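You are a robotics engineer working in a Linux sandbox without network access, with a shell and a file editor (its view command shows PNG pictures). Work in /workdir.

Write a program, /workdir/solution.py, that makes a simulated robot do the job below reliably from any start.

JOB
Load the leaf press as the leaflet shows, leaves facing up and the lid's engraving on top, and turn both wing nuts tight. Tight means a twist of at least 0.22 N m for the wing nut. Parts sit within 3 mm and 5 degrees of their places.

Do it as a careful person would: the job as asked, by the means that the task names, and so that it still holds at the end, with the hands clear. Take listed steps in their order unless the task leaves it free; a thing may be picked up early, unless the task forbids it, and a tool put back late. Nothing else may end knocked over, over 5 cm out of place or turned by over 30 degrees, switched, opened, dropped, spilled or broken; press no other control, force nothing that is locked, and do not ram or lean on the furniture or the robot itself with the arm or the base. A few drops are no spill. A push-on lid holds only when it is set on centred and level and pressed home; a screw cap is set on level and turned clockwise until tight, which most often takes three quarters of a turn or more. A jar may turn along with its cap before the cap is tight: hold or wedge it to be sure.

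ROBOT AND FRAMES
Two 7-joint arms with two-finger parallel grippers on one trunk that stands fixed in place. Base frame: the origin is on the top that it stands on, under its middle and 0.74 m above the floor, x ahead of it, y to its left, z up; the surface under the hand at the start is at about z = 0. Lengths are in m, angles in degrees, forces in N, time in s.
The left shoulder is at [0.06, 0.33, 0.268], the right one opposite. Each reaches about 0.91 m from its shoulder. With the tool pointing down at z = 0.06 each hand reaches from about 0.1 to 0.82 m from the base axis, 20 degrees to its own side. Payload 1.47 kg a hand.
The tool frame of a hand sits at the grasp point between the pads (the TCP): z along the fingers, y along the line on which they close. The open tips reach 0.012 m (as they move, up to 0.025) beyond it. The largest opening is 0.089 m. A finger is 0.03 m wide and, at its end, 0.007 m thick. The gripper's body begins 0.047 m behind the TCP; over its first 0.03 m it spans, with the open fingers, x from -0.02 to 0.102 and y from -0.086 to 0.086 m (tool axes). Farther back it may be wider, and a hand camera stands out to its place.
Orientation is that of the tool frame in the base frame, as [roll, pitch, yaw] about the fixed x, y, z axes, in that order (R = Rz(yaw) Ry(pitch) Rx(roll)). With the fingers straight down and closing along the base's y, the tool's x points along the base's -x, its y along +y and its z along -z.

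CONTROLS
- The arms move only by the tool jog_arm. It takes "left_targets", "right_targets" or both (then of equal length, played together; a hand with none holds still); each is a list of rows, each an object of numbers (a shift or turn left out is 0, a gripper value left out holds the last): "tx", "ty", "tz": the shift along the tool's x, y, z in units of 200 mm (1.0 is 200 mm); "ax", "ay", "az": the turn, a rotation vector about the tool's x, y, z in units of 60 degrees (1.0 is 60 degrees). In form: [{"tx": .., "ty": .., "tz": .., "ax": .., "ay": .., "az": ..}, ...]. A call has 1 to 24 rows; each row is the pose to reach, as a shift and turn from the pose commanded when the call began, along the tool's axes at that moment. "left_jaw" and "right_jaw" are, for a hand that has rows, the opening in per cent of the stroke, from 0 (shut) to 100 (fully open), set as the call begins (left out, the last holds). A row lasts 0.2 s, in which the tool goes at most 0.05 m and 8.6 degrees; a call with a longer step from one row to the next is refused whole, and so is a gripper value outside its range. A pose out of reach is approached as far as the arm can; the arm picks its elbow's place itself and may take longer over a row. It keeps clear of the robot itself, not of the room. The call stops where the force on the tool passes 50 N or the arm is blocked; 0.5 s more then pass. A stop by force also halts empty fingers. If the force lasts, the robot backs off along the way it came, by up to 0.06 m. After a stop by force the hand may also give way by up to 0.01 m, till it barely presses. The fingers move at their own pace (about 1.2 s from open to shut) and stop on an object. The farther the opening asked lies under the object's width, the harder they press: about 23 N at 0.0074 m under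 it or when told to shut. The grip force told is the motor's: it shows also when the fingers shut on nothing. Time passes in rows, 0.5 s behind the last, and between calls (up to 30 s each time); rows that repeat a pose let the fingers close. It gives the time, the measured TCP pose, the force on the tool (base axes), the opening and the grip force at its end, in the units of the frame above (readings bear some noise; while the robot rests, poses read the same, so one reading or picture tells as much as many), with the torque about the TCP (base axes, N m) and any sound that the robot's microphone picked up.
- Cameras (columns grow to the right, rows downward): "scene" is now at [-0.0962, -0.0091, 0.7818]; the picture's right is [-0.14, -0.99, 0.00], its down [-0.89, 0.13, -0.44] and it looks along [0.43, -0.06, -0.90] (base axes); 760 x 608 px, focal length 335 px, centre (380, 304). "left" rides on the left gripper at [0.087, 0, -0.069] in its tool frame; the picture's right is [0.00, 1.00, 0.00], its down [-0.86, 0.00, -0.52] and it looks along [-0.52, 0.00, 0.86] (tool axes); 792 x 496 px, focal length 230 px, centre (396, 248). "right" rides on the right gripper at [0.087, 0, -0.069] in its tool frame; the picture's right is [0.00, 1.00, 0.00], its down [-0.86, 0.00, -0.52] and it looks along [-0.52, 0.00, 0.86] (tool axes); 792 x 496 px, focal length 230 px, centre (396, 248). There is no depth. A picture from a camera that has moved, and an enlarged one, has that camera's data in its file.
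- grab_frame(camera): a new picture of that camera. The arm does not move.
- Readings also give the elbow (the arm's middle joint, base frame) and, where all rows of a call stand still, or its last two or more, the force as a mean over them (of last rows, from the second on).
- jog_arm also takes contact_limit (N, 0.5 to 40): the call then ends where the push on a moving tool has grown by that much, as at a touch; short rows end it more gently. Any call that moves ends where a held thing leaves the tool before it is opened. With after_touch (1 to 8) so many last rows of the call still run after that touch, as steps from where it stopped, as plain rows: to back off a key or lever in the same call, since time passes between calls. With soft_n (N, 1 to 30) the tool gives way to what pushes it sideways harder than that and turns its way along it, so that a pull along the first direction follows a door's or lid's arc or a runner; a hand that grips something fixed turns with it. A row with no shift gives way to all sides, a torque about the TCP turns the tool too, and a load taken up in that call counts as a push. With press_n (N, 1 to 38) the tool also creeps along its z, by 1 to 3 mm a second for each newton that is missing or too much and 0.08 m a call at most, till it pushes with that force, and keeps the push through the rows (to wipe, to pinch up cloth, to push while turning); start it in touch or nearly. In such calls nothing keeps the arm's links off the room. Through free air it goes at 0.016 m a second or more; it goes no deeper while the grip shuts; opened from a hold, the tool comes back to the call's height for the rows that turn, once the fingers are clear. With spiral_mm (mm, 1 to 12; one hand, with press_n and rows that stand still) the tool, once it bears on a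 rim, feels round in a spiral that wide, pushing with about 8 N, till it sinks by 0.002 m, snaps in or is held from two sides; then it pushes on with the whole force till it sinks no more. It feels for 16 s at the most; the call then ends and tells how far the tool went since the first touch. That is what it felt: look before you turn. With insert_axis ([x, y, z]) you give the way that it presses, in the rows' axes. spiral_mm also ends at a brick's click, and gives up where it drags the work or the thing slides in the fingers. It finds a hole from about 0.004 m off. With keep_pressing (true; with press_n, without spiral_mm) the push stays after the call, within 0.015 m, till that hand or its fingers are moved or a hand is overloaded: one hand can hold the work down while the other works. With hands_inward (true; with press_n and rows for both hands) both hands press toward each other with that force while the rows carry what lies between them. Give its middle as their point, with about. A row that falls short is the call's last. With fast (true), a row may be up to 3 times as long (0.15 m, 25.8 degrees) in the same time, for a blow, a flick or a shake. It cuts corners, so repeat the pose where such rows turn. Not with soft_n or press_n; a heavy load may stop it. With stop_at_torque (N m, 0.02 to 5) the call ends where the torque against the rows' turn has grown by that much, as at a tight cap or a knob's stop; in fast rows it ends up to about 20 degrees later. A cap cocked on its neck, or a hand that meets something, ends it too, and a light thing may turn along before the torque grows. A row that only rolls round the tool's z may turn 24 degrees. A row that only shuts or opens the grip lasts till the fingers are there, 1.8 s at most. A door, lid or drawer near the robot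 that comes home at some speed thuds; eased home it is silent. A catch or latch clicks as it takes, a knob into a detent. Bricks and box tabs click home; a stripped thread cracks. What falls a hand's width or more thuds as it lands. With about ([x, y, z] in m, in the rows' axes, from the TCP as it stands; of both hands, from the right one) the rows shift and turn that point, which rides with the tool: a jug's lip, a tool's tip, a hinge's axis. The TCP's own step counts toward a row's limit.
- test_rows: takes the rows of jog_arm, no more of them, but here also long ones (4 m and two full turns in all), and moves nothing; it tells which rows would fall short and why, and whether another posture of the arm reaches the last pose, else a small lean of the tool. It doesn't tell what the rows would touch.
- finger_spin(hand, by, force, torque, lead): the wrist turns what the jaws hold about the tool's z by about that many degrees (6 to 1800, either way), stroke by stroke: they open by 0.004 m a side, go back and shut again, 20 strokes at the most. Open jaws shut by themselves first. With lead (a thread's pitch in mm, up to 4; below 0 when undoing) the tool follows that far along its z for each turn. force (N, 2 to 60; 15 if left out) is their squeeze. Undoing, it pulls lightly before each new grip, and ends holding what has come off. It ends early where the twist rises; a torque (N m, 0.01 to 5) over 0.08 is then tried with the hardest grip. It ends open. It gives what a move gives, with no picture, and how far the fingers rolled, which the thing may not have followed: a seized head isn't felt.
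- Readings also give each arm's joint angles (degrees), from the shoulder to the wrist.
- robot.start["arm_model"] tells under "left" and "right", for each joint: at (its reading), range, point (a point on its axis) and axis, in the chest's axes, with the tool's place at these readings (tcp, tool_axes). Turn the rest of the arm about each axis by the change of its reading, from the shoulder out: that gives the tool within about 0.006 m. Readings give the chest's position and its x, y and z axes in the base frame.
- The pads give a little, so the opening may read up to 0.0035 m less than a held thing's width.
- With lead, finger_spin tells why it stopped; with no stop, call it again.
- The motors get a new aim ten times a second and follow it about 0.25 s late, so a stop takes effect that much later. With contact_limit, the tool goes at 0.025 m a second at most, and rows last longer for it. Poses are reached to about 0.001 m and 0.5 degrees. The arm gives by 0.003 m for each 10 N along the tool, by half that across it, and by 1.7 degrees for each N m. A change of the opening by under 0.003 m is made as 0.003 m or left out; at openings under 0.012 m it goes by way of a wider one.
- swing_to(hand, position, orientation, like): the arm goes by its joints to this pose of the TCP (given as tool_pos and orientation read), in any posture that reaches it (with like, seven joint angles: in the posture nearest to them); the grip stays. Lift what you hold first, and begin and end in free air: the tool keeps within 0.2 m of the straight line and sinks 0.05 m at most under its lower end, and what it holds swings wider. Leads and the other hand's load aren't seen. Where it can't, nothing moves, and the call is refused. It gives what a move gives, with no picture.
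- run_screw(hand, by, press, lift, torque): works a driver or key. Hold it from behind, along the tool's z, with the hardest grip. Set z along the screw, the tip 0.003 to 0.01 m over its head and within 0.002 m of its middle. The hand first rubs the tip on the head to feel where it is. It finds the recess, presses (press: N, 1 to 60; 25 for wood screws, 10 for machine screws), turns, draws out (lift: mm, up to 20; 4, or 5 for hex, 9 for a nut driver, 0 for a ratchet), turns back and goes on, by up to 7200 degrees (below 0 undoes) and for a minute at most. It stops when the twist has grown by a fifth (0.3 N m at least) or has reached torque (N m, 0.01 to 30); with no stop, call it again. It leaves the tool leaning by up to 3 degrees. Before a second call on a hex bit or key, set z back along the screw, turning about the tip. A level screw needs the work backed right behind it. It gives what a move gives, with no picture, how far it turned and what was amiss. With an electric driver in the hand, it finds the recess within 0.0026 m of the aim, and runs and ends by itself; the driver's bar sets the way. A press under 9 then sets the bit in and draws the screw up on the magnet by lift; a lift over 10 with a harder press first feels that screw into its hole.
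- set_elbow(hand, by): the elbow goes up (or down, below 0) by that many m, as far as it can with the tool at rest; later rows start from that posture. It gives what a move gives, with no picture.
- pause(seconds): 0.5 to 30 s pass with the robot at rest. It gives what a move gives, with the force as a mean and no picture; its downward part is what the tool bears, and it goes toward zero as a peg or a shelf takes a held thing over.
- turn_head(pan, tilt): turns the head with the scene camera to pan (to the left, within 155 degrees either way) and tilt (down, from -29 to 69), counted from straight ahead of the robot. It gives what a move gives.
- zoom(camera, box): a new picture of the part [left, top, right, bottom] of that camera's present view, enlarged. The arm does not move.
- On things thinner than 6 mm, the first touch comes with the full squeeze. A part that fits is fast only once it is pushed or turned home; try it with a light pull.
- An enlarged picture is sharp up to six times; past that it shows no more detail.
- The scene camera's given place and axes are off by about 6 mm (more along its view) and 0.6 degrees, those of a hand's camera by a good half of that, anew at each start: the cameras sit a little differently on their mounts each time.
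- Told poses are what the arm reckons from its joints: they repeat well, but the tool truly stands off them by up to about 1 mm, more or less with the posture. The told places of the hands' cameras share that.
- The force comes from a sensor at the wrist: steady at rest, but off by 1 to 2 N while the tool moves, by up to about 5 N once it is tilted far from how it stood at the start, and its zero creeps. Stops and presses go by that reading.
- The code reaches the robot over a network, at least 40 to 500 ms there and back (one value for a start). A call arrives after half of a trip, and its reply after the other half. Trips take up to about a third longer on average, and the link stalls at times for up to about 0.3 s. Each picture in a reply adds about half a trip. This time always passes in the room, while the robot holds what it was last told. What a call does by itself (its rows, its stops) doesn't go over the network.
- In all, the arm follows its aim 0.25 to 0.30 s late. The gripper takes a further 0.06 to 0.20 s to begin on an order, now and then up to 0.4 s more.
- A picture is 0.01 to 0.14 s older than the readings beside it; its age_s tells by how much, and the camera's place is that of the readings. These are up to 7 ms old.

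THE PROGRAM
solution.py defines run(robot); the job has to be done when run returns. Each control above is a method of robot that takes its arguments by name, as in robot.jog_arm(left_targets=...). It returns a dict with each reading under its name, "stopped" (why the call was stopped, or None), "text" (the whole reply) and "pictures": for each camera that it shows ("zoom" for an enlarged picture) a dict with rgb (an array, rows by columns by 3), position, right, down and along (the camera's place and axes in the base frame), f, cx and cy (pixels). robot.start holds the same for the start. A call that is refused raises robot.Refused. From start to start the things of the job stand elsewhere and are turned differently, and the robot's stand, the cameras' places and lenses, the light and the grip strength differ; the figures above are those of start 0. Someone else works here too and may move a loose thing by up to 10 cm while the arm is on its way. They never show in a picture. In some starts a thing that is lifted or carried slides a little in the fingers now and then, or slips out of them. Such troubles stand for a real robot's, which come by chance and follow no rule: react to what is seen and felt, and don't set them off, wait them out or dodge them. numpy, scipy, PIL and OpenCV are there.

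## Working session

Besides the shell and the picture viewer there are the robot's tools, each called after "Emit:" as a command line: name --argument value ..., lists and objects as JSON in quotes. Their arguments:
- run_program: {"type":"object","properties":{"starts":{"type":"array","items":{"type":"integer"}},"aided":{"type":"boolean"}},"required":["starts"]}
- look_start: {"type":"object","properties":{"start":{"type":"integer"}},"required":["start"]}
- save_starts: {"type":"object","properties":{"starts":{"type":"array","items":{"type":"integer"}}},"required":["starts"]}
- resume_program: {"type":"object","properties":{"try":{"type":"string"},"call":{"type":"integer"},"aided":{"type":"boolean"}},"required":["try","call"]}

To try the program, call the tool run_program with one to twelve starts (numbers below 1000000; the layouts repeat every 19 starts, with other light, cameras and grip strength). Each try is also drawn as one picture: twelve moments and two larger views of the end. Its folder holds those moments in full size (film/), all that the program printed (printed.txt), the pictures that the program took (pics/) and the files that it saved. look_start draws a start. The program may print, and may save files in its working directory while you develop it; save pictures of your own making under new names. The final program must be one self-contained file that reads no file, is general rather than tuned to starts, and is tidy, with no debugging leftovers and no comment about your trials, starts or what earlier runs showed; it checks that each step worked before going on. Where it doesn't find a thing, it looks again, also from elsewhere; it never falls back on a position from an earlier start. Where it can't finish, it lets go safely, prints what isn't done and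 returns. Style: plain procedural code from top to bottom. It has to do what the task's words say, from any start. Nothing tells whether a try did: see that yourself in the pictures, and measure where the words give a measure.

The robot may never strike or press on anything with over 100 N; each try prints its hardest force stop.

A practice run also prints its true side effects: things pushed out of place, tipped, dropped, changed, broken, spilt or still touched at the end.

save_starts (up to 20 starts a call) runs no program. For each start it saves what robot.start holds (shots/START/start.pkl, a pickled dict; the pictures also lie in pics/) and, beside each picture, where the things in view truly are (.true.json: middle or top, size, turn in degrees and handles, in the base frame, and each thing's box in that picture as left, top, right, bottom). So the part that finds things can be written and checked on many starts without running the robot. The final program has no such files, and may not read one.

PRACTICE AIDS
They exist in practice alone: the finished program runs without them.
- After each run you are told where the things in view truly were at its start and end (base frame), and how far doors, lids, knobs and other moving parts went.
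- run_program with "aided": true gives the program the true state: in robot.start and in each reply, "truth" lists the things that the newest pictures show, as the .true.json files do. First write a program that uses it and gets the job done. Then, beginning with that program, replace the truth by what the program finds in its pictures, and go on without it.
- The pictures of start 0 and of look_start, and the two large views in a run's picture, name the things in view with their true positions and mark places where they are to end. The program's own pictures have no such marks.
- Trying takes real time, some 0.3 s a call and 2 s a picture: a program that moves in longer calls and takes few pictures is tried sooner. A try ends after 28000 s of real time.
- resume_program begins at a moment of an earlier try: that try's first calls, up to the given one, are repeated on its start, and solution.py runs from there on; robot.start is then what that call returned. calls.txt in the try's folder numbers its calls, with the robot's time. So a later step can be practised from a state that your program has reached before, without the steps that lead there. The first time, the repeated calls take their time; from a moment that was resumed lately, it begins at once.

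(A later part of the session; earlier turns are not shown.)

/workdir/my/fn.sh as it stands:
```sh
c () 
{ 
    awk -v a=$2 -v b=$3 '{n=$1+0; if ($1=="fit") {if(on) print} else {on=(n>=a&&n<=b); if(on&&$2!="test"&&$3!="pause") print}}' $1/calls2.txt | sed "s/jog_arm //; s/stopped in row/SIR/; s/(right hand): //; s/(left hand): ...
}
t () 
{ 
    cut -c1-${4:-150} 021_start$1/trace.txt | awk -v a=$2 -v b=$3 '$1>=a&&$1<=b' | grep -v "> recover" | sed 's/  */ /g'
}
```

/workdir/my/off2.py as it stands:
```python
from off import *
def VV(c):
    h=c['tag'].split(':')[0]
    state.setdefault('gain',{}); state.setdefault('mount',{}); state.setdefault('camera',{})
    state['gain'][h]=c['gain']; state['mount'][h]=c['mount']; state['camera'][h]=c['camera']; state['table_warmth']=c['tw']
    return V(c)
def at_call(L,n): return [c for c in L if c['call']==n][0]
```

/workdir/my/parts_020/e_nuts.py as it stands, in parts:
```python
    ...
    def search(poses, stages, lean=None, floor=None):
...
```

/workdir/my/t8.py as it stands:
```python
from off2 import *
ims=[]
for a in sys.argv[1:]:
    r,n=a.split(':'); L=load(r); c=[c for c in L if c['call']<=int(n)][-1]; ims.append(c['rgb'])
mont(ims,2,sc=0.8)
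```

View /workdir/my/m.png

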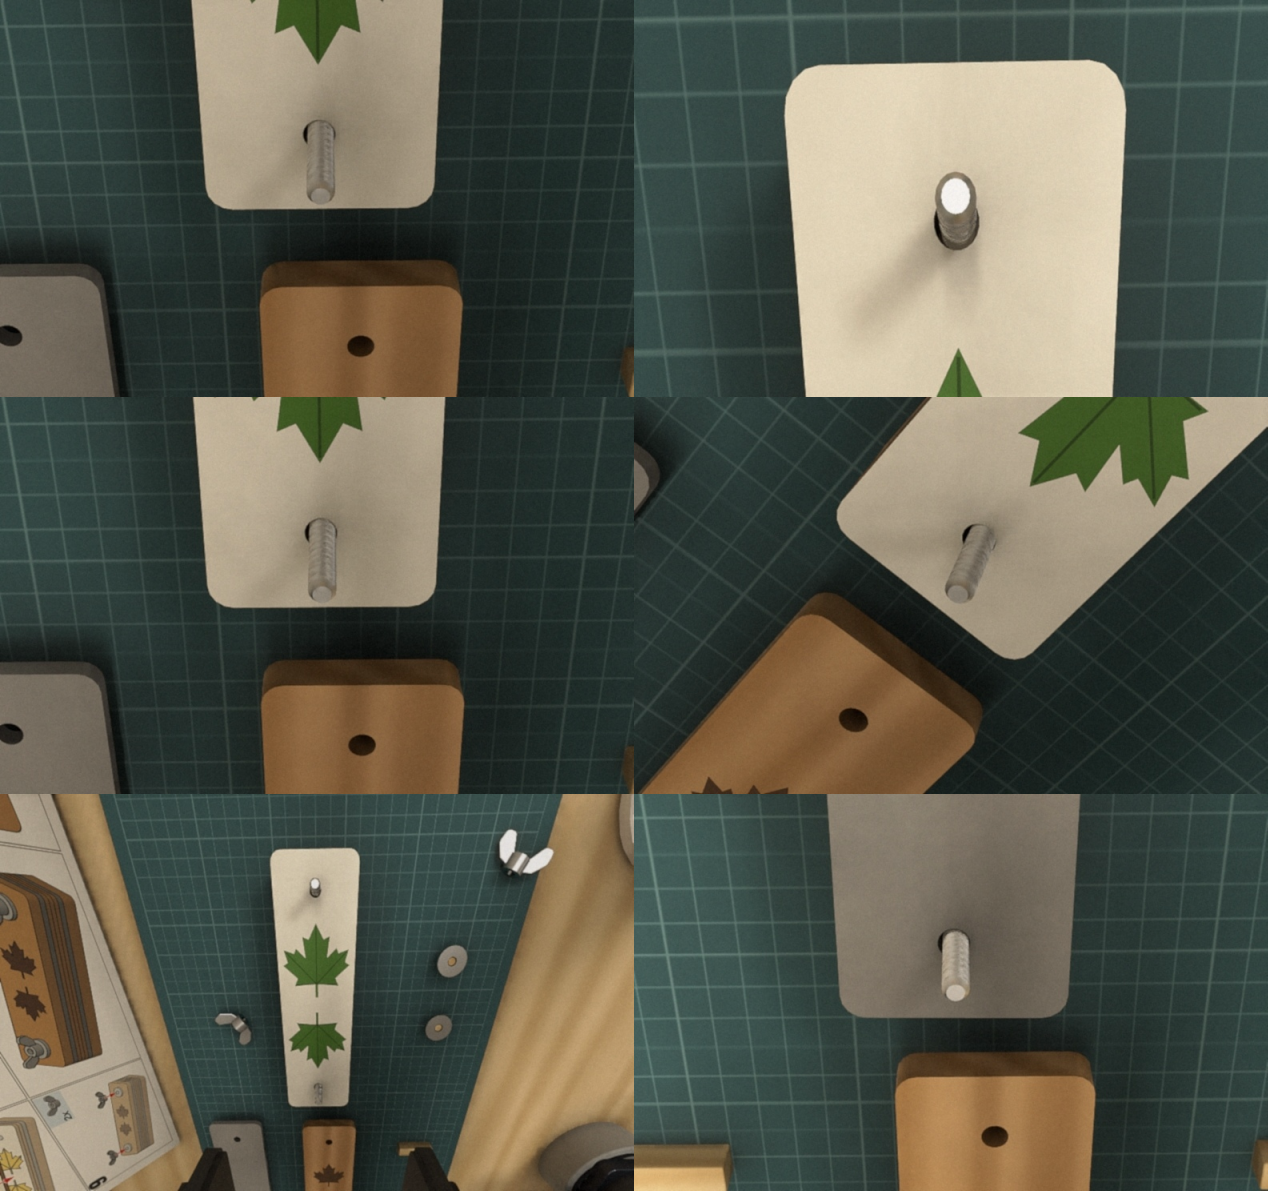

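```bash
cd /workdir/runs; grep -h "= fit_nut" 0{17,18,19,20,21}*/trace.txt | python -c "
import sys,re,numpy as np
T=[];F=[]
for l in sys.stdin:
    m=re.search(r'score (-?\d+) nut \[(.*?)\] yaw \S+ lean (\S+)(?: \| err \[(.*?)\] yaw (\S+) tilt (\d+))?',l)
    s=int(m[1]); p=np.array(m[2].split(),float); e=np.hypot(*np.array(m[4].split(),float)) if m[4] else 999
    (T if e<6 else F).append((s,p.round().astype(int).tolist(),float(m[3]),m[6] and int(m[6]),round(e,1)))
print(len(T),len(F))
print('true low',[t for t in sorted(T) if t[0]<115 and t[2]>30])
print('upright',[t[0] for t in sorted(T) if t[2]<30])
print('lean wrong',[t for t in T if abs(t[2]-t[3])>12])
print('false',sorted(F)[::-1])
"; . ../my/fn.sh; echo == 11; t 11 400 1400 150 | grep -v "measure_held\|slip_over\|= examine . nut\|find_bolt" | grep -A22 "start_nut" | head -40
```

```text
239 139
true low [(26, [352, -142, 83], 134.2, 0, np.float64(3.9)), (31, [351, -144, 85], 44.6, 0, np.float64(1.7)), (37, [351, -144, 84], 44.4, 0, np.float64(2.1)), (60, [176, -303, 12], 34.0, 138, np.float64(5.5)), (61, [176, -304, 14], 33.5, 138, np.float64(5.7)), (63, [249, -96, 14], 117.0, 117, np.float64(2.2)), (64, [249, -96, 14], 117.0, 117, np.float64(1.7)), (64, [249, -96, 14], 117.0, 117, np.float64(2.0)), (65, [172, -305, 8], 150.7, 138, np.float64(1.3)), (65, [172, -305, 8], 151.5, 138, np.float64(1.4)), (65, [249, -96, 14], 117.0, 117, np.float64(2.0)), (66, [172, -305, 7], 150.8, 138, np.float64(1.4)), (66, [172, -305, 8], 149.8, 138, np.float64(1.2)), (66, [172, -305, 8], 150.1, 138, np.float64(1.3)), (66, [172, -305, 8], 150.3, 138, np.float64(1.1)), (66, [172, -305, 8], 150.7, 138, np.float64(1.4)), (66, [172, -305, 8], 150.7, 138, np.float64(1.4)), (67, [172, -305, 7], 149.1, 138, np.float64(1.2)), (67, [172,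 -305, 7], 150.0, 138, np.float64(1.3)), (67, [172, -305, 8], 148.9, 138, np.float64(1.1)), (67, [172, -305, 8], 149.3, 138, np.float64(1.2)), (67, [172, -305, 8], 149.5, 138, np.float64(1.3)), (67, [172, -305, 8], 149.6, 138, np.float64(1.2)), (67, [172, -305, 8], 151.0, 138, np.float64(1.3)), (68, [172, -305, 8], 149.2, 138, np.float64(1.3)), (68, [172, -305, 8], 149.4, 138, np.float64(1.2)), (68, [172, -305, 8], 149.9, 138, np.float64(1.2)), (68, [172, -305, 8], 149.9, 138, np.float64(1.3)), (68, [172, -305, 8], 149.9, 138, np.float64(1.5)), (68, [172, -305, 8], 150.0, 138, np.float64(1.3)), (68, [172, -305, 8], 150.0, 138, np.float64(1.4)), (68, [172, -305, 8], 150.1, 138, np.float64(1.3)), (68, [172, -305, 8], 150.3, 138, np.float64(1.3)), (68, [172, -305, 8], 150.8, 138, np.float64(1.4)), (69, [172, -305, 8], 150.6, 138, np.float64(1.4)), (72, [249, -96, 14], 117.0, 117, np.float64(1.8)), (84, [249, -98, 14], 117.0, 117, np.float64(0.4)), (84, [249, -98, 14], 117.0, 117, np.float64(0.5)), (84, [249, -98, 14], 117.0, 117, np.float64(0.5)), (85, [249, -98, 14], 117.0, 117, np.float64(0.4)), (86, [466, -166, 13], 109.8, 117, np.float64(0.9)), (94, [487, -114, 5], 117.0, 117, np.float64(0.3)), (99, [487, -114, 5], 117.0, 128, np.float64(1.3)), (100, [454, -20, 16], 90.0, 117, np.float64(0.5)), (105, [492, -194, 5], 117.0, 117, np.float64(1.4)), (111, [280, -200, 14], 117.0, 117, np.float64(1.0))]
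upright [23, 67, 69, 69, 69, 70, 70, 70, 70, 70, 70, 70, 70, 70, 70, 70, 70, 70, 70, 70, 70, 71, 71, 73, 75, 76, 77, 77, 79, 79, 79, 79, 79, 79, 79, 79, 79, 79, 79, 79, 79, 80, 80, 80, 80, 80, 80]
lean wrong [(73, [344, -103, 73], 13.1, 0, np.float64(0.4)), (80, [409, -150, 20], 13.7, 0, np.float64(0.4)), (79, [414, -184, 19], 14.4, 0, np.float64(0.8)), (79, [413, -184, 19], 13.7, 0, np.float64(0.8)), (79, [413, -186, 19], 16.1, 0, np.float64(0.4)), (79, [414, -185, 20], 14.1, 0, np.float64(0.7)), (80, [414, -185, 20], 13.9, 0, np.float64(0.9)), (79, [414, -185, 19], 13.5, 0, np.float64(0.2)), (79, [414, -185, 19], 14.4, 0, np.float64(0.3)), (79, [414, -186, 19], 14.7, 0, np.float64(0.3)), (79, [414, -185, 19], 14.2, 0, np.float64(0.5)), (79, [413, -186, 19], 14.3, 0, np.float64(0.4)), (75, [425, -281, 19], 12.5, 0, np.float64(0.6)), (77, [425, -281, 20], 17.5, 0, np.float64(0.7)), (79, [414, -186, 20], 14.7, 0, np.float64(0.6)), (80, [413, -186, 19], 13.8, 0, np.float64(0.5)), (79, [414, -185, 19], 13.5, 0, np.float64(0.5)), (80, [414, -185, 19], 13.4, 0, np.float64(0.3)), (77, [414, -185, 20], 20.5, 0, np.float64(0.6)), (79, [414, -186, 19], 15.1, 0, np.float64(0.4)), (80, [414, -185, 19], 14.7, 0, np.float64(0.4)), (80, [414, -185, 19], 14.3, 0, np.float64(0.4)), (79, [414, -185, 19], 15.8, 0, np.float64(0.4)), (136, [465, 29, 15], 97.5, 117, np.float64(1.0)), (76, [346, -64, 73], 18.6, 0, np.float64(1.1)), (37, [351, -144, 84], 44.4, 0, np.float64(2.1)), (31, [351, -144, 85], 44.6, 0, np.float64(1.7)), (26, [352, -142, 83], 134.2, 0, np.float64(3.9)), (131, [398, -163, 16], 90.0, 117, np.float64(1.1)), (100, [454, -20, 16], 90.0, 117, np.float64(0.5)), (65, [172, -305, 8], 151.5, 138, np.float64(1.4)), (67, [172, -305, 8], 151.0, 138, np.float64(1.3)), (68, [172, -305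, 8], 150.1, 138, np.float64(1.3)), (61, [176, -304, 14], 33.5, 138, np.float64(5.7)), (65, [172, -305, 8], 150.7, 138, np.float64(1.3)), (68, [172, -305, 8], 150.3, 138, np.float64(1.3)), (66, [172, -305, 8], 150.7, 138, np.float64(1.4)), (60, [176, -303, 12], 34.0, 138, np.float64(5.5)), (66, [172, -305, 7], 150.8, 138, np.float64(1.4)), (66, [172, -305, 8], 150.3, 138, np.float64(1.1)), (68, [172, -305, 8], 150.8, 138, np.float64(1.4)), (69, [172, -305, 8], 150.6, 138, np.float64(1.4)), (66, [172, -305, 8], 150.7, 138, np.float64(1.4)), (66, [172, -305, 8], 150.1, 138, np.float64(1.3)), (128, [467, 19, 16], 90.0, 123, np.float64(0.9)), (136, [466, -166, 16], 90.0, 117, np.float64(1.8)), (137, [466, -166, 16], 90.0, 117, np.float64(1.4))]
false [(71, [354, -343, 26], 80.4, 138, np.float64(186.8)), (71, [354, -343, 26], 80.4, 138, np.float64(186.8)), (71, [310, -289, 18], 89.2, 138, np.float64(140.1)), (70, [354, -294, 26], 82.8, 90, np.float64(170.9)), (70, [354, -343, 26], 84.6, 138, np.float64(187.0)), (70, [354, -343, 26], 83.3, 138, np.float64(187.1)), (70, [354, -343, 26], 81.9, 138, np.float64(187.0)), (70, [310, -288, 19], 90.1, 138, np.float64(140.0)), (69, [404, -293, 26], 83.1, 90, np.float64(142.8)), (69, [404, -294, 26], 83.2, 90, np.float64(143.1)), (69, [354, -294, 26], 88.6, 90, np.float64(170.8)), (69, [354, -343, 26], 82.4, 138, np.float64(186.7)), (69, [354, -344, 26], 89.2, 138, np.float64(187.2)), (68, [404, -293, 26], 83.3, 90, np.float64(143.0)), (68, [354, -342, 26], 89.2, 138, np.float64(186.9)), (68, [354, -343, 26], 88.4, 138, np.float64(187.1)), (67, [354, -294, 26], 88.6, 90, np.float64(171.0)), (67, [354, -342, 26], 89.2, 138, np.float64(186.8)), (67, [254, -364, 26], 89.0, 90, np.float64(117.5)), (67, [253, 128, 26], 80.3, 90, np.float64(360.7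)), (66, [354, -294, 26], 90.1, 90, np.float64(171.0)), (66, [354, -294, 26], 89.2, 90, np.float64(171.4)), (66, [354, -342, 26], 89.0, 138, np.float64(186.7)), (66, [354, -342, 26], 80.1, 138, np.float64(186.6)), (66, [354, -343, 26], 79.9, 138, np.float64(186.7)), (66, [307, -294, 26], 89.5, 138, np.float64(136.3)), (66, [307, -295, 26], 89.4, 138, np.float64(136.2)), (66, [307, -295, 26], 89.3, 138, np.float64(136.2)), (66, [307, -343, 26], 89.9, 138, np.float64(141.0)), (66, [253, 128, 26], 80.9, 90, np.float64(360.5)), (66, [253, 128, 26], 80.8, 90, np.float64(360.7)), (66, [253, 128, 26], 80.6, 90, np.float64(360.6)), (66, [253, 128, 26], 80.4, 90, np.float64(361.0)), (66, [253, 128, 26], 80.4, 90, np.float64(360.9)), (66, [253, 128, 26], 80.0, 90, np.float64(361.1)), (66, [253, 128, 26], 80.0, 90, np.float64(360.9)), (66, [253, 128, 26], 79.7, 90, np.float64(361.0)), (66, [253, 128, 25], 80.2, 90, np.float64(361.0)), (66, [253, 128, 25], 73.5, 90, np.float64(360.7)), (66, [253, 128, 25], 72.5, 90, np.float64(361.1)), (66, [253, 128, 25], 72.1, 90, np.float64(360.9)), (66, [253, 128, 25], 72.0, 90, np.float64(360.8)), (66, [251, 74, 19], 101.6, 90, np.float64(320.2)), (65, [404, -293, 26], 90.7, 90, np.float64(142.4)), (65, [354, -294, 26], 90.3, 90, np.float64(170.9)), (65, [354, -294, 26], 89.9, 90, np.float64(170.9)), (65, [307, -295, 26], 89.3, 138, np.float64(136.2)), (65, [307, -295, 26], 88.8, 138, np.float64(136.4)), (65, [307, -295, 26], 87.7, 138, np.float64(136.2)), (65, [307, -342, 26], 83.2, 138, np.float64(140.6)), (65, [307, -344, 25], 73.4, 138, np.float64(140.7)), (65, [307, -344, 25], 73.0, 138, np.float64(140.8)), (65, [306, -295, 26], 89.8, 138, np.float64(136.0)), (65, [306, -295, 26], 89.5, 138, np.float64(135.9)), (65, [301, -412, 26], 81.8,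 90, np.float64(152.7)), (65, [301, -414, 25], 70.9, 90, np.float64(154.1)), (65, [253, 128, 25], 72.2, 90, np.float64(360.8)), (65, [253, 128, 25], 72.2, 90, np.float64(360.7)), (65, [251, 74, 19], 100.9, 90, np.float64(320.2)), (64, [354, -343, 26], 90.3, 138, np.float64(186.9)), (64, [307, -295, 26], 89.5, 138, np.float64(136.1)), (63, [362, -366, 26], 90.3, 117, np.float64(226.5)), (62, [205, 127, 26], 81.6, 90, np.float64(390.3)), (62, [205, 127, 26], 81.6, 90, np.float64(390.2)), (62, [205, 127, 26], 81.6, 90, np.float64(390.0)), (62, [205, 127, 26], 81.5, 90, np.float64(390.0)), (61, [351, -342, 22], 149.6, 138, np.float64(183.3)), (61, [205, 128, 26], 81.5, 90, np.float64(390.5)), (61, [205, 128, 26], 81.4, 90, np.float64(390.9)), (61, [205, 127, 26], 81.4, 90, np.float64(390.5)), (60, [250, 82, 22], 154.5, 90, np.float64(326.5)), (60, [250, 82, 21], 154.5, 90, np.float64(326.6)), (60, [208, 81, 23], 157.7, 90, np.float64(354.9)), (60, [206, 80, 25], 79.3, 90, np.float64(356.1)), (59, [250, 82, 21], 155.5, 90, np.float64(326.1)), (59, [250, 82, 21], 154.9, 90, np.float64(326.1)), (59, [250, 81, 21], 154.9, 90, np.float64(326.1)), (59, [208, 81, 23], 151.8, 90, np.float64(354.6)), (59, [208, 81, 22], 152.7, 90, np.float64(354.8)), (58, [352, -342, 22], 155.1, 138, np.float64(184.0)), (58, [350, -342, 22], 145.4, 138, np.float64(183.1)), (58, [250, 82, 22], 154.7, 90, np.float64(326.2)), (58, [250, 82, 21], 154.6, 90, np.float64(326.7)), (58, [209, 81, 22], 151.9, 90, np.float64(354.3)), (58, [208, 81, 22], 155.0, 90, np.float64(354.8)), (57, [351, -342, 22], 155.4, 138, np.float64(183.9)), (57, [250, 82, 22], 154.8, 90, np.float64(326.4)), (57, [209, 81, 22], 150.3, 90, np.float64(354.2)), (45, [207, 382, 9], 151.2, 90, np.float64(389.9)), (35, [344, -183, 74], 139.1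, 0, np.float64(6.1)), (34, [344, -183, 74], 138.9, 0, np.float64(6.1)), (31, [344, -183, 74], 138.8, 0, np.float64(6.2)), (25, [344, -183, 74], 138.3, 0, np.float64(6.1)), (23, [326, -169, 20], 48.4, 0, np.float64(18.4)), (23, [322, -10, 17], 135.7, 0, np.float64(152.5)), (22, [327, -169, 20], 49.1, 0, np.float64(18.3)), (22, [326, -169, 20], 49.7, 0, np.float64(18.4)), (19, [327, -169, 20], 48.7, 0, np.float64(18.2)), (18, [327, -169, 19], 48.2, 0, np.float64(17.6)), (17, [355, -179, 18], 135.1, 0, np.float64(21.6)), (17, [344, -183, 74], 138.8, 0, np.float64(6.1)), (16, [356, -178, 17], 135.1, 0, np.float64(21.0)), (14, [350, -34, 17], 135.1, 0, np.float64(127.1)), (13, [347, -180, 27], 126.2, 0, np.float64(19.5)), (11, [338, -173, 19], 49.2, 0, np.float64(13.5)), (8, [344, -37, 16], 135.0, 0, np.float64(124.4)), (8, [329, -167, 21], 135.6, 0, np.float64(15.0)), (6, [356, -5, 26], 126.5, 0, np.float64(156.3)), (5, [363, -40, 23], 133.8, 0, np.float64(123.0)), (5, [360, -14, 22], 131.7, 0, np.float64(147.6)), (4, [360, -13, 20], 45.4, 0, np.float64(148.9)), (4, [359, -181, 20], 45.7, 0, np.float64(25.8)), (4, [359, -182, 20], 45.5, 0, np.float64(26.2)), (4, [357, -173, 20], 46.1, 0, np.float64(18.4)), (4, [357, -173, 20], 46.0, 0, np.float64(18.5)), (4, [349, -4, 19], 54.0, 0, np.float64(157.1)), (3, [347, -4, 19], 53.9, 0, np.float64(157.4)), (3, [344, -34, 16], 135.0, 0, np.float64(127.2)), (2, [360, -156, 19], 52.6, 0, np.float64(17.7)), (1, [349, -38, 20], 45.1, 0, np.float64(123.5)), (-1, [362, -18, 20], 44.9, 0, np.float64(144.5)), (-1, [357, 1, 20], 45.4, 0, np.float64(162.7)), (-1, [355, -4, 20], 45.5, 0, np.float64(157.9)), (-1, [354, -17, 20], 45.8, 0, np.float64(144.7)), (-1, [354, -33, 20], 46.7, 0, np.float64(128.0)), (-2, [361, -14, 20], 45.9, 0, np.float64(147.6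)), (-2, [357, -77, 20], 132.4, 0, np.float64(85.5)), (-2, [356, -56, 20], 45.4, 0, np.float64(105.8)), (-2, [178, 318, 10], 53.3, 90, np.float64(322.0)), (-2, [178, 310, 10], 53.8, 90, np.float64(314.5)), (-2, [174, 328, 11], 45.6, 90, np.float64(331.8)), (-3, [88, -494, 11], 48.1, 117, np.float64(34.4)), (-4, [317, -132, 19], 53.2, 0, np.float64(38.8)), (-4, [317, -143, 19], 53.4, 0, np.float64(32.0)), (-4, [315, -69, 19], 53.5, 0, np.float64(95.8)), (-5, [317, -95, 19], 53.3, 0, np.float64(70.8)), (-5, [315, -83, 19], 53.4, 0, np.float64(83.2)), (-5, [315, -89, 20], 53.4, 0, np.float64(77.5)), (-6, [376, -228, 20], 51.7, 0, np.float64(71.6))]
== 11
 566 1013.7 > start_nut left 0
 573 1027.7 !! start_nut the nut slipped out
 575 1030.7 > load_nut 0
 587 1046.8 = sightings nut [133, -2, 12]:172.77 [365, -19, 12]:72.21
 599 1064.7 = fit_nut score -1 nut [355.1 -3.6 20. ] yaw 68.0 lean 45.5 | err [ 12.1 157.4] yaw 35.0 tilt 0 z [0.072, 0.091]
 599 1064.7 !! examine the nut isn't where it was
 609 1079.2 = sightings nut [332, -184, 12]:207.22 [136, -3, 12]:178.97 [365, -19, 12]:56.90 [366, -64, 12]:17.30
 623 1103.4 = fit_nut score -1 nut [353.6 -33.4 19.9] yaw 75.4 lean 46.7 | err [ 10.6 127.6] yaw 42.4 tilt 0 z [0.072, 0.091]
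 623 1103.4 !! examine the nut isn't where it was
 635 1118.2 = fit_nut score 8 nut [343.5 -36.6 16.2] yaw -135.1 lean 135.0 | err [ 0.5 124.4] yaw 11.9 tilt 0 z [0.072, 0.091]
 635 1118.2 !! examine the nut isn't where it was
 643 1124.4 = sightings nut [133, -4, 12]:195.00 [316, -100, 12]:26.48 [318, -171, 12]:18.83
 655 1140.9 = fit_nut score -5 nut [316.8 -95.2 19.4] yaw 141.7 lean 53.3 | err [-26.2 65.8] yaw -71.3 tilt 0 z [0.072, 0.091]
 655 1140.9 !! examine the nut isn't where it was
 667 1156.0 = fit_nut score 16 nut [ 355.8 -177.7 16.8] yaw -139.8 lean 135.1 | err [ 12.8 -16.7] yaw 7.2 tilt 0 z [0.072, 0.091]
 667 1156.0 !! examine the nut isn't where it was
 678 1181.3 = sightings nut [133, -3, 12]:200.68
 688 1195.7 = sightings nut [133, -4, 12]:207.23 [356, -179, 12]:80.74 [177, 334, 12]:16.16
 700 1212.3 = fit_nut score 22 nut [ 326.3 -168.7 19.6] yaw -33.0 lean 49.7 | err [-16.7 -7.7] yaw -66.0 tilt 0 z [0.072, 0.091]
 700 1212.3 !! examine the nut isn't where it was
 713 1231.6 = fit_nut score -2 nut [173.9 328.1 11.3] yaw 156.7 lean 45.6 | err [ 41.9 329.1] yaw 35.7 tilt 90 z [0.0, 0.014]
 713 1231.6 !! examine the nut isn't where it was
 713 1231.6 !! load_nut can't find: nut
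 713 1231.6 > load_nut 0
```

```bash
cd /workdir/runs; . ../my/fn.sh; grep -H "slipped\|SOUND" 0*/trace.txt | cut -c1-200 | head -40; echo == 18; t 18 130 1400 150 | grep -v "measure_held\|slip_over\|= examine . nut\|find_bolt" | head -70
```

```text
021_start11/trace.txt: 419  730.1   SOUND ['heard: thud']
021_start11/trace.txt: 573 1027.7     !! start_nut the nut slipped out
== 18
 130 168.2 !! examine the left hand can't get where it would look from
 145 192.4 = fit_nut score 67 nut [ 254.2 -363.9 26.4] yaw -176.9 lean 89.0 | err [ -54.8 -103.9] yaw 69.1 tilt 90 z [0.009, 0.023]
 145 192.4 !! examine the nut isn't where it was
 157 205.3 = fit_nut score 65 nut [ 300.7 -412.5 25.7] yaw -134.9 lean 81.8 | err [ -8.3 -152.5] yaw -68.9 tilt 90 z [0.009, 0.023]
 157 205.3 !! examine the nut isn't where it was
 167 217.4 = sightings nut [181, -150, 12]:280.31 [180, -203, 12]:272.69 [308, -262, 12]:252.08 [112, -230, 12]:221.53 [247, -373, 12]:150.18
 213 236.9 = fit_nut score 155 nut [ 108.1 -230.8 6.6] yaw -140.1 lean 90.0 | err [-0.9 0.2] yaw -0.1 tilt 90 z [0.0, 0.014]
 228 263.7 = fit_nut score 170 nut [ 309.4 -260.3 15.6] yaw -65.7 lean 90.0 | err [ 0.4 -0.3] yaw 0.3 tilt 90 z [0.009, 0.023]
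 228 263.7 > move_nut nut
 234 277.3 = pick r nut [-11.5 -0. 25. ] yaw -156 lean 0 o 0.0232 g 28.1
 238 277.3 = low_carry 0.049
 246 291.6 > move_press base base
 253 297.8 = examine r base [ 349.3 -152.7 24. ] yaw 152.3 lean 0.0 | err [0.3 0.3] yaw 0.3 tilt 0 z [0.009, 0.073]
 260 312.7 = pick r base [-0.3 0. 10.3] yaw -208 lean 0 o 0.0539 g 16.3
 261 312.7 = low_carry 0.090
 275 334.9 = examine r base [ 300.2 -176.7 24. ] yaw 89.0 lean 0.0 | err [0.2 0.3] yaw -0.0 tilt 0 z [0.009, 0.073]
 279 340.4 = examine r felt [ 178.8 -386.5 27. ] yaw 89.0 lean 0.0 | err [-0.2 0.5] yaw -0.0 tilt 0 z [0.021, 0.027]
 296 358.0 = fit_plate merit 1.17
 296 358.0 = examine l felt [ 179.1 -387.2 27. ] yaw 88.9 lean 0.0 | err [ 0.1 -0.2] yaw -0.1 tilt 0 z [0.021, 0.027]
 307 379.3 = examine r felt [ 178.9 -386.6 27. ] yaw 89.0 lean 0.0 | err [-0.1 0.4] yaw -0.0 tilt 0 z [0.021, 0.027]
 331 400.4 = pick r felt [19.5 0. 27.6] yaw -91 lean 24 o 0.0496 g 3.0
 351 427.1 = examine r base [ 300. -176.7 24. ] yaw 88.9 lean 0.0 | err [0. 0.3] yaw -0.1 tilt 0 z [0.009, 0.073]
 351 427.1 > load_layer 2
 355 432.4 = examine r red [ 276.8 -388.3 26. ] yaw 88.9 lean 0.0 | err [-0.2 -0.3] yaw -0.1 tilt 0 z [0.021, 0.026]
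 363 449.1 = pick r red [ 0.3 -0. 15.3] yaw 89 lean 0 o 0.0539 g 18.3
 383 477.9 = examine r base [ 300.4 -177. 24. ] yaw 88.9 lean 0.0 | err [0.4 0. ] yaw -0.1 tilt 0 z [0.009, 0.073]
 383 477.9 > load_layer 3
 389 491.6 = examine l yellow [186.8 37.5 26. ] yaw 88.9 lean 0.0 | err [-0.2 0.5] yaw -0.1 tilt 0 z [0.021, 0.026]
 396 496.7 = examine l base [ 299.7 -176.7 24. ] yaw 88.8 lean 0.0 | err [-0.3 0.3] yaw -0.2 tilt 0 z [0.009, 0.073]
 402 509.1 = pick l yellow [-0.1 -0. 15.6] yaw 89 lean 0 o 0.0539 g 18.5
 426 541.4 = examine l base [ 299.4 -177. 24. ] yaw 88.8 lean 0.0 | err [-0.6 -0. ] yaw -0.2 tilt 0 z [0.009, 0.073]
 426 541.4 > load_layer 4
 432 555.2 = examine r green [ 375.4 -390.5 26. ] yaw 88.9 lean 0.0 | err [ 0.4 -0.5] yaw -0.1 tilt 0 z [0.021, 0.026]
 439 560.5 = examine r base [ 300.2 -176.8 24. ] yaw 89.0 lean 0.0 | err [0.2 0.2] yaw -0.0 tilt 0 z [0.009, 0.073]
 445 576.1 = pick r green [-0.3 0. 14.9] yaw 89 lean 0 o 0.0539 g 17.8
 447 579.3 STOP stopped in row 6 (right hand): the held thing left the tool; the commanded pose is now the measured one
 447 579.3 !! load_layer the right arm was stopped: stopped in row 6 (right hand): the held thing left the tool; the commanded pose is now the meas
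 448 580.5 > load_layer 4
 456 585.7 = sightings green [339, -365, 60]:0.86 [331, -377, 22]:0.85
 474 622.7 = fit_nut score 126 nut [ 228.3 -245.5 14.3] yaw -38.0 lean 117.0 | err [-0.7 0.5] yaw 1.0 tilt 117 z [0.004, 0.025]
 474 622.7 > move_nut nut
 480 637.7 = pick l nut [ 8.9 0. 21.1] yaw 52 lean 0 o 0.0357 g 28.0
 481 637.7 = low_carry 0.084
 488 650.9 > move_press base base
 498 666.4 = examine r base [ 300.3 -176.9 24. ] yaw 88.9 lean 0.0 | err [0.3 0.1] yaw -0.1 tilt 0 z [0.009, 0.073]
 505 679.9 = pick r base [ 0. -0. 10.8] yaw -91 lean 0 o 0.0539 g 8.4
 506 679.9 = low_carry 0.091
 520 697.6 = examine r base [ 271.7 -176.5 24. ] yaw 89.2 lean 0.0 | err [-0.3 0.5] yaw 0.2 tilt 0 z [0.009, 0.073]
 524 703.0 = fit_plate merit 1.04
 524 703.0 = examine r green [ 330.7 -377.2 26. ] yaw 101.5 lean 0.0 | err [-0.3 -2.2] yaw -1.5 tilt 10 z [0.009, 0.037]
 531 716.8 = pick r green [ 0.3 0. 15.8] yaw -259 lean 0 o 0.0542 g 17.5
 533 721.3 STOP stopped in row 12 (right hand): the held thing left the tool; the commanded pose is now the measured one
 533 721.3 !! load_layer the right arm was stopped: stopped in row 12 (right hand): the held thing left the tool; the commanded pose is now the mea
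 534 722.5 > load_layer 4
 542 726.6 = sightings green [315, -308, 22]:0.98 [323, -302, 60]:0.68
 546 736.4 = examine r green [ 313.2 -311.6 14. ] yaw -1.1 lean 0.0 | err [0.2 0.4] yaw -0.1 tilt 0 z [0.009, 0.014]
 553 751.3 = examine l green [ 312.4 -312. 14. ] yaw -1.2 lean 0.0 | err [-0.6 0. ] yaw -0.2 tilt 0 z [0.009, 0.014]
 560 765.8 = examine r green [ 313.1 -311.5 14. ] yaw -1.0 lean 0.0 | err [0.1 0.5] yaw -0.0 tilt 0 z [0.009, 0.014]
 565 770.2 !! examine the base isn't where it was
 565 770.2 > load_layer 4
 573 775.0 = sightings base [265, -175, 22]:0.93 [279, -175, 60]:0.81
 577 784.1 !! examine the base isn't where it was
 581 787.8 !! examine the base isn't where it was
 592 812.3 = sightings base [266, -180, 22]:0.51
 598 829.2 !! examine the base isn't where it was
 606 834.0 = sightings base [272, -176, 22]:0.96 [272, -170, 60]:0.55
 610 843.1 !! examine the base isn't where it was
 614 846.7 !! examine the base isn't where it was
 625 870.5 = sightings base 
 635 886.0 = sightings base [277, -183, 60]:0.94 [269, -169, 22]:0.70
```

```bash
cd /workdir/runs; . ../my/fn.sh; grep -H "held thing left" 0*/calls2.txt | cut -c1-230; c 021_start18 445 448; c 021_start18 531 534; c 021_start11 567 573; cd ../my; python t8.py 021_start18:524 021_start18:565 
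```

```text
017_start0/calls2.txt:723 1069.0 jog_arm left n1 {'left_jaw': 36.62921348314607} [348.5, -182.6, 113.1] [-179.7, 0.3, -60.9] F[0.7, 0.4, 1.1] T0.0 o0.0328 g0.9 J[78, 31, -20, 96, 12, 56, -8] stopped in row 1 (left hand): the held 
017_start1/calls2.txt:125 204.9 jog_arm right n1 {'right_jaw': 52.80898876404495} [215.6, -402.7, 42.0] [-180.0, 0.0, -89.5] F[-0.1, 0.0, -0.2] T0.0 o0.0508 g7.1 J[19, -116, -91, 181, -90, 116, 110] stopped in row 1 (right hand): 
017_start1/calls2.txt:126 206.8 jog_arm right n5 {} [215.4, -402.4, 130.6] [-180.0, 0.2, -89.5] F[-0.1, 0.0, -0.1] T0.0 o0.0467 g0.1 J[34, -103, -53, 173, -55, 107, 117] stopped in row 5 (right hand): the held thing left the tool;
017_start1/calls2.txt:210 351.2 jog_arm right n1 {'right_jaw': 52.80898876404495} [216.5, -401.3, 40.7] [180.0, 0.2, -89.6] F[-0.1, -0.5, 1.8] T-0.05 o0.0504 g10.1 J[20, -115, -91, 181, -90, 115, 111] stopped in row 1 (right hand)
017_start1/calls2.txt:211 352.5 jog_arm right n5 {} [216.3, -400.8, 129.9] [-179.9, 0.1, -89.6] F[-0.3, 0.3, -0.3] T0.0 o0.0472 g0.2 J[34, -102, -53, 173, -55, 107, 118] stopped in row 5 (right hand): the held thing left the tool;
017_start1/calls2.txt:432 707.6 jog_arm left n5 {} [407.1, 24.1, 115.7] [-179.9, 0.2, -90.1] F[0.5, 0.0, 0.7] T0.01 o0.0467 g0.1 J[-76, -17, 116, 127, 21, 47, -64] stopped in row 3 (left hand): the held thing left the tool; the co
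017_start17/calls2.txt:332 512.5 jog_arm right n5 {} [442.6, -70.9, 93.4] [179.8, 0.1, 91.0] F[0.9, -0.5, -0.7] T-0.01 o0.0468 g0.0 J[-25, 20, 60, 128, -25, 45, -38] stopped in row 2 (right hand): the held thing left the tool; the
017_start17/calls2.txt:359 545.2 jog_arm right n1 {'right_jaw': 52.80898876404495} [443.3, -69.9, 41.8] [-179.6, 0.0, 90.8] F[0.3, -0.6, 0.6] T0.0 o0.0511 g10.7 J[-92, -29, 126, 128, 37, 41, -83] stopped in row 1 (right hand): the
017_start17/calls2.txt:469 707.2 jog_arm left n1 {'left_jaw': 20.224719101123593} [368.7, -281.8, 90.9] [-180.0, -0.1, -89.9] F[-1.0, -0.3, 0.2] T0.01 o0.0175 g0.0 J[45, 57, 33, 60, -29, 70, -14] stopped in row 1 (left hand): the 
017_start2/calls2.txt:589 848.6 jog_arm right n3 {} [483.4, -52.3, 48.4] [179.9, 0.0, 141.4] F[0.1, 0.6, 0.1] T0.0 o0.0 g21.7 J[-11, 32, 46, 118, -33, 43, -85] stopped in row 3 (right hand): the held thing left the tool; the comma
017_start2/calls2.txt:791 1171.2 jog_arm left n1 {'left_jaw': 36.62921348314607} [348.5, -144.0, 112.8] [179.9, -0.1, -103.8] F[0.5, 0.3, 0.7] T0.01 o0.0331 g1.1 J[-100, -75, 103, 50, -110, -90, 108] stopped in row 1 (left hand): 
018_start0/calls2.txt:16 29.8 jog_arm left n1 {'left_jaw': 57.30337078651685} [421.0, 100.9, 43.8] [179.9, 0.0, -89.3] F[-0.2, 0.0, 0.2] T0.0 o0.0515 g1.5 J[14, 12, 18, 138, -7, 31, -52] stopped in row 1 (left hand): the held thin
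018_start1/calls2.txt:23 42.7 jog_arm left n1 {'left_jaw': 56.17977528089888} [408.5, 24.3, 43.6] [179.8, 0.1, -90.0] F[-0.1, 0.1, 0.5] T0.0 o0.052 g5.8 J[24, 18, 17, 130, -9, 34, -43] stopped in row 1 (left hand): the held thing 
018_start1/calls2.txt:34 58.3 jog_arm left n1 {'left_jaw': 55.0561797752809} [407.9, 24.4, 43.0] [179.7, 0.2, -90.0] F[0.2, 0.1, 0.4] T0.0 o0.05 g4.1 J[24, 18, 17, 130, -9, 34, -42] stopped in row 1 (left hand): the held thing lef
018_start1/calls2.txt:49 79.2 jog_arm left n1 {'left_jaw': 57.30337078651685} [407.8, 23.5, 42.7] [179.6, 0.2, -90.0] F[-0.1, 0.0, 0.2] T0.01 o0.0516 g1.8 J[24, 18, 17, 129, -9, 34, -42] stopped in row 1 (left hand): the held thin
018_start1/calls2.txt:55 87.2 jog_arm left n1 {'left_jaw': 56.17977528089888} [407.9, 24.7, 43.4] [-179.9, 0.1, -90.0] F[-0.3, 0.2, 1.1] T0.01 o0.052 g4.6 J[24, 17, 17, 130, -9, 34, -42] stopped in row 1 (left hand): the held thin
018_start11/calls2.txt:42 76.0 jog_arm left n4 {} [415.2, 122.2, 43.9] [-179.9, 0.1, -89.1] F[0.0, -0.3, 0.9] T0.01 o0.0508 g2.3 J[12, 9, 18, 141, -6, 30, -54] stopped in row 4 (left hand): the held thing left the tool; the comman
018_start17/calls2.txt:35 54.8 jog_arm right n1 {'right_jaw': 55.0561797752809} [443.2, -70.0, 43.4] [179.9, -0.1, -89.1] F[0.2, -0.2, -0.3] T0.0 o0.0523 g4.1 J[-89, -31, 123, 128, 40, 42, 95] stopped in row 1 (right hand): the he
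018_start8/calls2.txt:18 35.4 jog_arm left n1 {'left_jaw': 57.30337078651685} [404.8, 87.4, 43.1] [-179.7, 0.1, -85.9] F[-0.2, 0.5, 1.0] T0.01 o0.0528 g3.5 J[13, 11, 22, 139, -9, 30, -44] stopped in row 1 (left hand): the held thi
018_start8/calls2.txt:24 43.5 jog_arm left n1 {'left_jaw': 56.17977528089888} [405.2, 86.7, 43.0] [180.0, -0.3, -85.9] F[-0.1, 0.3, 0.2] T0.01 o0.0525 g1.4 J[13, 12, 22, 139, -8, 30, -45] stopped in row 1 (left hand): the held thi
018_start8/calls2.txt:53 82.3 jog_arm left n4 {} [404.5, 86.3, 42.7] [-179.9, -0.1, -86.2] F[0.8, -0.1, 0.9] T0.02 o0.0513 g2.2 J[13, 12, 22, 139, -8, 30, -45] stopped in row 4 (left hand): the held thing left the tool; the comman
018_start8/calls2.txt:56 86.4 jog_arm left n1 {'left_jaw': 56.17977528089888} [404.4, 86.3, 43.1] [-180.0, -0.1, -86.3] F[0.2, 0.0, -0.1] T0.01 o0.0531 g1.1 J[13, 12, 22, 139, -8, 31, -45] stopped in row 1 (left hand): the held th
021_start11/calls2.txt:419 730.1 jog_arm left n8 {} [296.2, 53.4, 153.3] [179.9, -0.1, -60.2] F[-0.4, -0.9, 0.8] T0.03 o0.0 g21.3 J[-6, -25, 54, 144, 25, 54, -31] stopped in row 6 (left hand): the held thing left the tool; the com
021_start13/calls2.txt:812 1147.8 jog_arm right n23 {} [270.8, -40.2, 55.3] [179.3, -29.6, 30.3] F[-1.1, -0.6, 0.0] T-0.01 o0.0 g19.4 J[-32, -31, 81, 163, -68, -20, 97] stopped in row 21 (right hand): the held thing left the tool;
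021_start18/calls2.txt:447 579.3 jog_arm right n15 {} [321.9, -368.7, 130.3] [-179.9, -0.2, -69.3] F[-0.6, 0.6, 0.7] T0.0 o0.0465 g0.1 J[-57, -51, 50, 162, 42, 63, 28] stopped in row 6 (right hand): the held thing left the tool; t
021_start18/calls2.txt:533 721.3 jog_arm right n14 {} [310.3, -293.8, 129.8] [179.7, 0.0, -2.3] F[-0.4, 0.1, 0.3] T-0.01 o0.0508 g0.1 J[-32, -49, 43, 165, 36, 60, -18] stopped in row 12 (right hand): the held thing left the tool; 
021_start2/calls2.txt:365 550.7 jog_arm left n5 {} [325.5, 137.8, 130.0] [179.7, -0.2, -89.9] F[-0.5, 0.4, 0.0] T0.0 o0.0504 g0.1 J[-6, -25, 42, 153, 23, 49, -72] stopped in row 5 (left hand): the held thing left the tool; the com
445 576.1 right n1 {'right_jaw': 57} [375.5,-390.8,40.9] [-179.9,-0.2,-91.0] F[-0.6,0.7,0.6] T-0.01 o0.0539 g17.8 J[-89,-29,86,156,51,38,44]  
446 577.8 right n5 {} [374.9,-391.1,130.2] [-179.9,-0.2,-91.0] F[-0.6,0.4,0.0] T-0.01 o0.0539 g18.4 J[-73,-42,62,152,43,59,46]  
447 579.3 right n15 {} [321.9,-368.7,130.3] [-179.9,-0.2,-69.3] F[-0.6,0.6,0.7] T0.0 o0.0465 g0.1 J[-57,-51,50,162,42,63,28] SIR 6 the held thing left the tool; the commanded 
531 716.8 right n1 {'right_jaw': 57} [330.9,-376.8,41.8] [179.9,0.0,-78.6] F[-0.5,0.6,1.3] T0.0 o0.0542 g17.5 J[-69,-30,71,165,50,37,34]  
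532 718.4 right n5 {} [330.6,-377.0,129.7] [179.9,0.0,-78.6] F[-0.4,0.4,0.3] T-0.01 o0.0542 g17.3 J[-61,-48,52,160,42,62,36]  
533 721.3 right n14 {} [310.3,-293.8,129.8] [179.7,0.0,-2.3] F[-0.4,0.1,0.3] T-0.01 o0.0508 g0.1 J[-32,-49,43,165,36,60,-18] SIR 12 the held thing left the tool; the commanded
568 1015.6 left n3 {} [334.6,-98.7,129.9] [-180.0,-0.4,45.7] F[-0.3,-0.7,0.6] T0.02 o0.0031 g23.0 J[33,16,26,116,-9,50,110]  
569 1020.0 left n18 {} [300.7,-85.5,154.1] [179.9,-0.2,-59.9] F[-0.4,-0.6,0.5] T0.03 o0.0031 g23.7 J[22,9,39,122,-7,52,5]  
572 1026.1 left n15 {} [344.3,-160.2,122.0] [179.8,-0.2,30.0] F[0.1,-0.5,0.9] T0.03 o0.0028 g22.8 J[38,27,25,102,-14,54,99]  
573 1027.7 left n4 {} [343.4,-161.0,115.1] [-179.8,0.1,29.8] F[-0.7,-0.6,2.6] T0.03 o0.0 g19.9 J[39,28,24,102,-14,54,99]  
```

View /workdir/my/m.png

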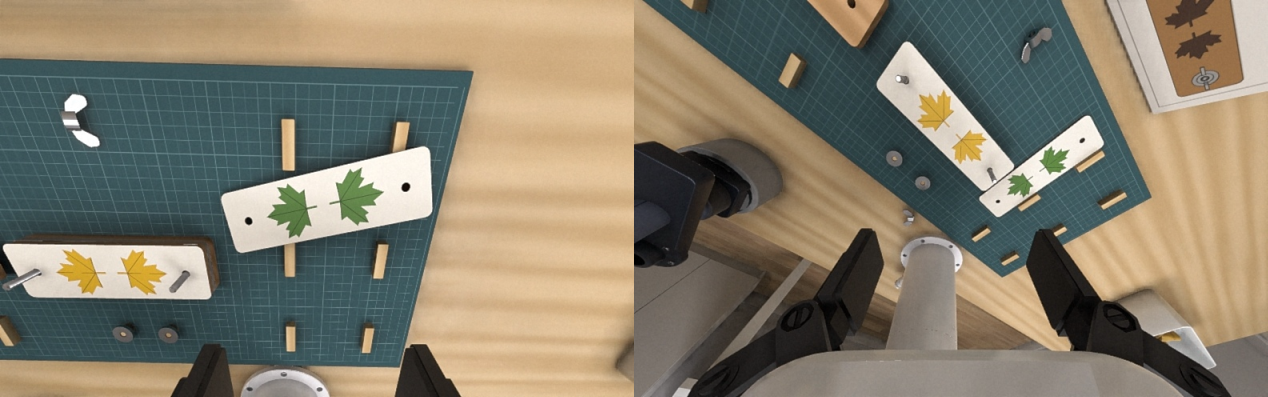

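```bash
cd /workdir/runs; grep -H "isn't where\|has moved" 021*/trace.txt | grep -v "start14\|start11\|start18\|start1/" | cut -c1-120; . ../my/fn.sh; t 16 54 720 150 | grep -v "measure_held\|slip_over\|= examine . nut\|find_bolt\|examine . base\|washer" | tail -42; t 13 790 900 150 | grep -v "measure_held\|slip_over\|= examine . nut\|find_bolt"
```

```text
021_start16/trace.txt: 722 1190.8     !! examine the nut isn't where it was
021_start16/trace.txt: 751 1243.5   !! examine the base isn't where it was
021_start17/trace.txt: 450  681.8     !! examine the nut isn't where it was
021_start2/trace.txt: 155  244.4   !! pick the felt has moved
 429 692.0 = fit_nut score 162 nut [ 391.9 -107.7 15.4] yaw 24.2 lean 93.2 | err [0.9 1.3] yaw 0.2 tilt 90 z [0.004, 0.027]
 429 692.0 > tip_over left nut
 435 706.1 = tip_over True
 447 718.8 = fit_nut score 150 nut [ 394.4 -109.5 14.3] yaw 25.0 lean 117.0 | err [1.4 1.5] yaw -0.0 tilt 117 z [0.004, 0.025]
 447 718.8 > stand_up nut
 454 734.8 !! pick the fingers missed the nut
 457 738.8 > load_nut 0
 461 742.8 = fit_plate merit 1.37
 463 742.8 > fetch_nut left
 475 757.0 = fit_nut score 165 nut [ 395.2 -108.4 15.4] yaw 23.9 lean 93.4 | err [0.2 0.6] yaw -0.1 tilt 90 z [0.004, 0.027]
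 475 757.0 > tip_over left nut
 481 771.0 = tip_over True
 493 783.7 = fit_nut score 150 nut [ 394.5 -111.5 14.3] yaw 24.0 lean 117.0 | err [0.5 1.5] yaw -0.0 tilt 117 z [0.004, 0.025]
 493 783.7 > stand_up nut
 500 800.0 !! pick the fingers missed the nut
 503 804.1 > load_nut 0
 507 808.1 = fit_plate merit 1.33
 509 808.1 > fetch_nut left
 521 822.1 = fit_nut score 165 nut [ 393.7 -111. 15.6] yaw 24.8 lean 93.7 | err [1.7 1. ] yaw -0.2 tilt 90 z [0.004, 0.027]
 521 822.1 > tip_over left nut
 527 835.8 = tip_over True
 539 848.6 = fit_nut score 156 nut [ 396.1 -112.8 14.3] yaw 25.0 lean 117.0 | err [1.1 1.2] yaw -0.0 tilt 117 z [0.004, 0.025]
 539 848.6 > stand_up nut
 545 862.5 = pick l nut [-9.8 -0. 22.4] yaw -245 lean 0 o 0.0355 g 27.3
 555 883.6 = stand_up True
 567 896.3 = fit_nut score 70 nut [317.9 -79.2 72.5] yaw -133.9 lean 0.0 | err [0.9 0.8] yaw 0.1 tilt 0 z [0.063, 0.082]
 567 896.3 > pick_upright left nut
 575 910.8 = pick_upright True
 575 910.8 > start_nut left 0
 592 940.6 > run_down left 0
 667 1103.8 STOP stopped in row 9 (left hand): the torque grew by the amount asked; the commanded pose is now the measured one
 667 1103.8 > tighten left
 671 1108.4 = tighten True
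 673 1111.5 = run_down {0: np.float64(2192.298254665609)}
 673 1111.5 > load_nut 1
 678 1115.9 > fetch_nut left
 690 1129.8 = fit_nut score 105 nut [ 491.7 -193.8 5.3] yaw 69.4 lean 117.0 | err [0.7 1.2] yaw -0.6 tilt 117 z [-0.005, 0.016]
 690 1129.8 > stand_up nut
 690 1129.8 = stand_up False
 690 1129.8 > move_nut nut
 699 1156.7 = pick r nut [ 5.3 0. 21.3] yaw -6 lean 0 o 0.0352 g 28.2
 700 1156.7 = low_carry 0.105
 809 1141.6 = pick r nut [ 0.8 0. 27.6] yaw 72 lean 30 o 0.0128 g 24.0
 810 1141.6 = low_carry 0.056
 812 1147.8 STOP stopped in row 21 (right hand): the held thing left the tool; the commanded pose is now the measured one
 812 1147.8 !! move_nut the right arm was stopped: stopped in row 21 (right hand): the held thing left the tool; the commanded pose is now the m
 814 1150.8 > load_nut 1
 822 1155.2 = sightings nut [268, -80, 12]:214.07 [378, -187, 12]:15.71 [383, -149, 12]:15.65
 834 1168.6 = fit_nut score 131 nut [270.5 -82.2 14.3] yaw -29.5 lean 117.0 | err [-0.5 0.8] yaw 0.5 tilt 117 z [0.004, 0.025]
 841 1182.9 = examine l base [ 360.3 -115.7 24. ] yaw 83.1 lean 0.0 | err [-0.7 0.3] yaw 0.1 tilt 0 z [0.009, 0.073]
 841 1182.9 > fetch_nut left
 853 1195.1 = fit_nut score 155 nut [270.1 -82.7 14.3] yaw -29.9 lean 117.0 | err [-0.9 0.3] yaw 0.1 tilt 117 z [0.004, 0.025]
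 853 1195.1 > stand_up nut
 853 1195.1 = stand_up False
 853 1195.1 > move_nut nut
 861 1216.9 = pick r nut [-9.1 -0. 21.6] yaw -120 lean 0 o 0.0356 g 23.8
 862 1216.9 = low_carry 0.050
 886 1263.3 = fit_nut score 149 nut [280.7 -33.8 14.3] yaw 30.1 lean 117.0 | err [-1.3 0.2] yaw 0.1 tilt 117 z [0.004, 0.025]
 886 1263.3 > stand_up nut
 894 1279.2 = pick l nut [-10.6 -0. 21.5] yaw -240 lean 0 o 0.0356 g 23.8
```

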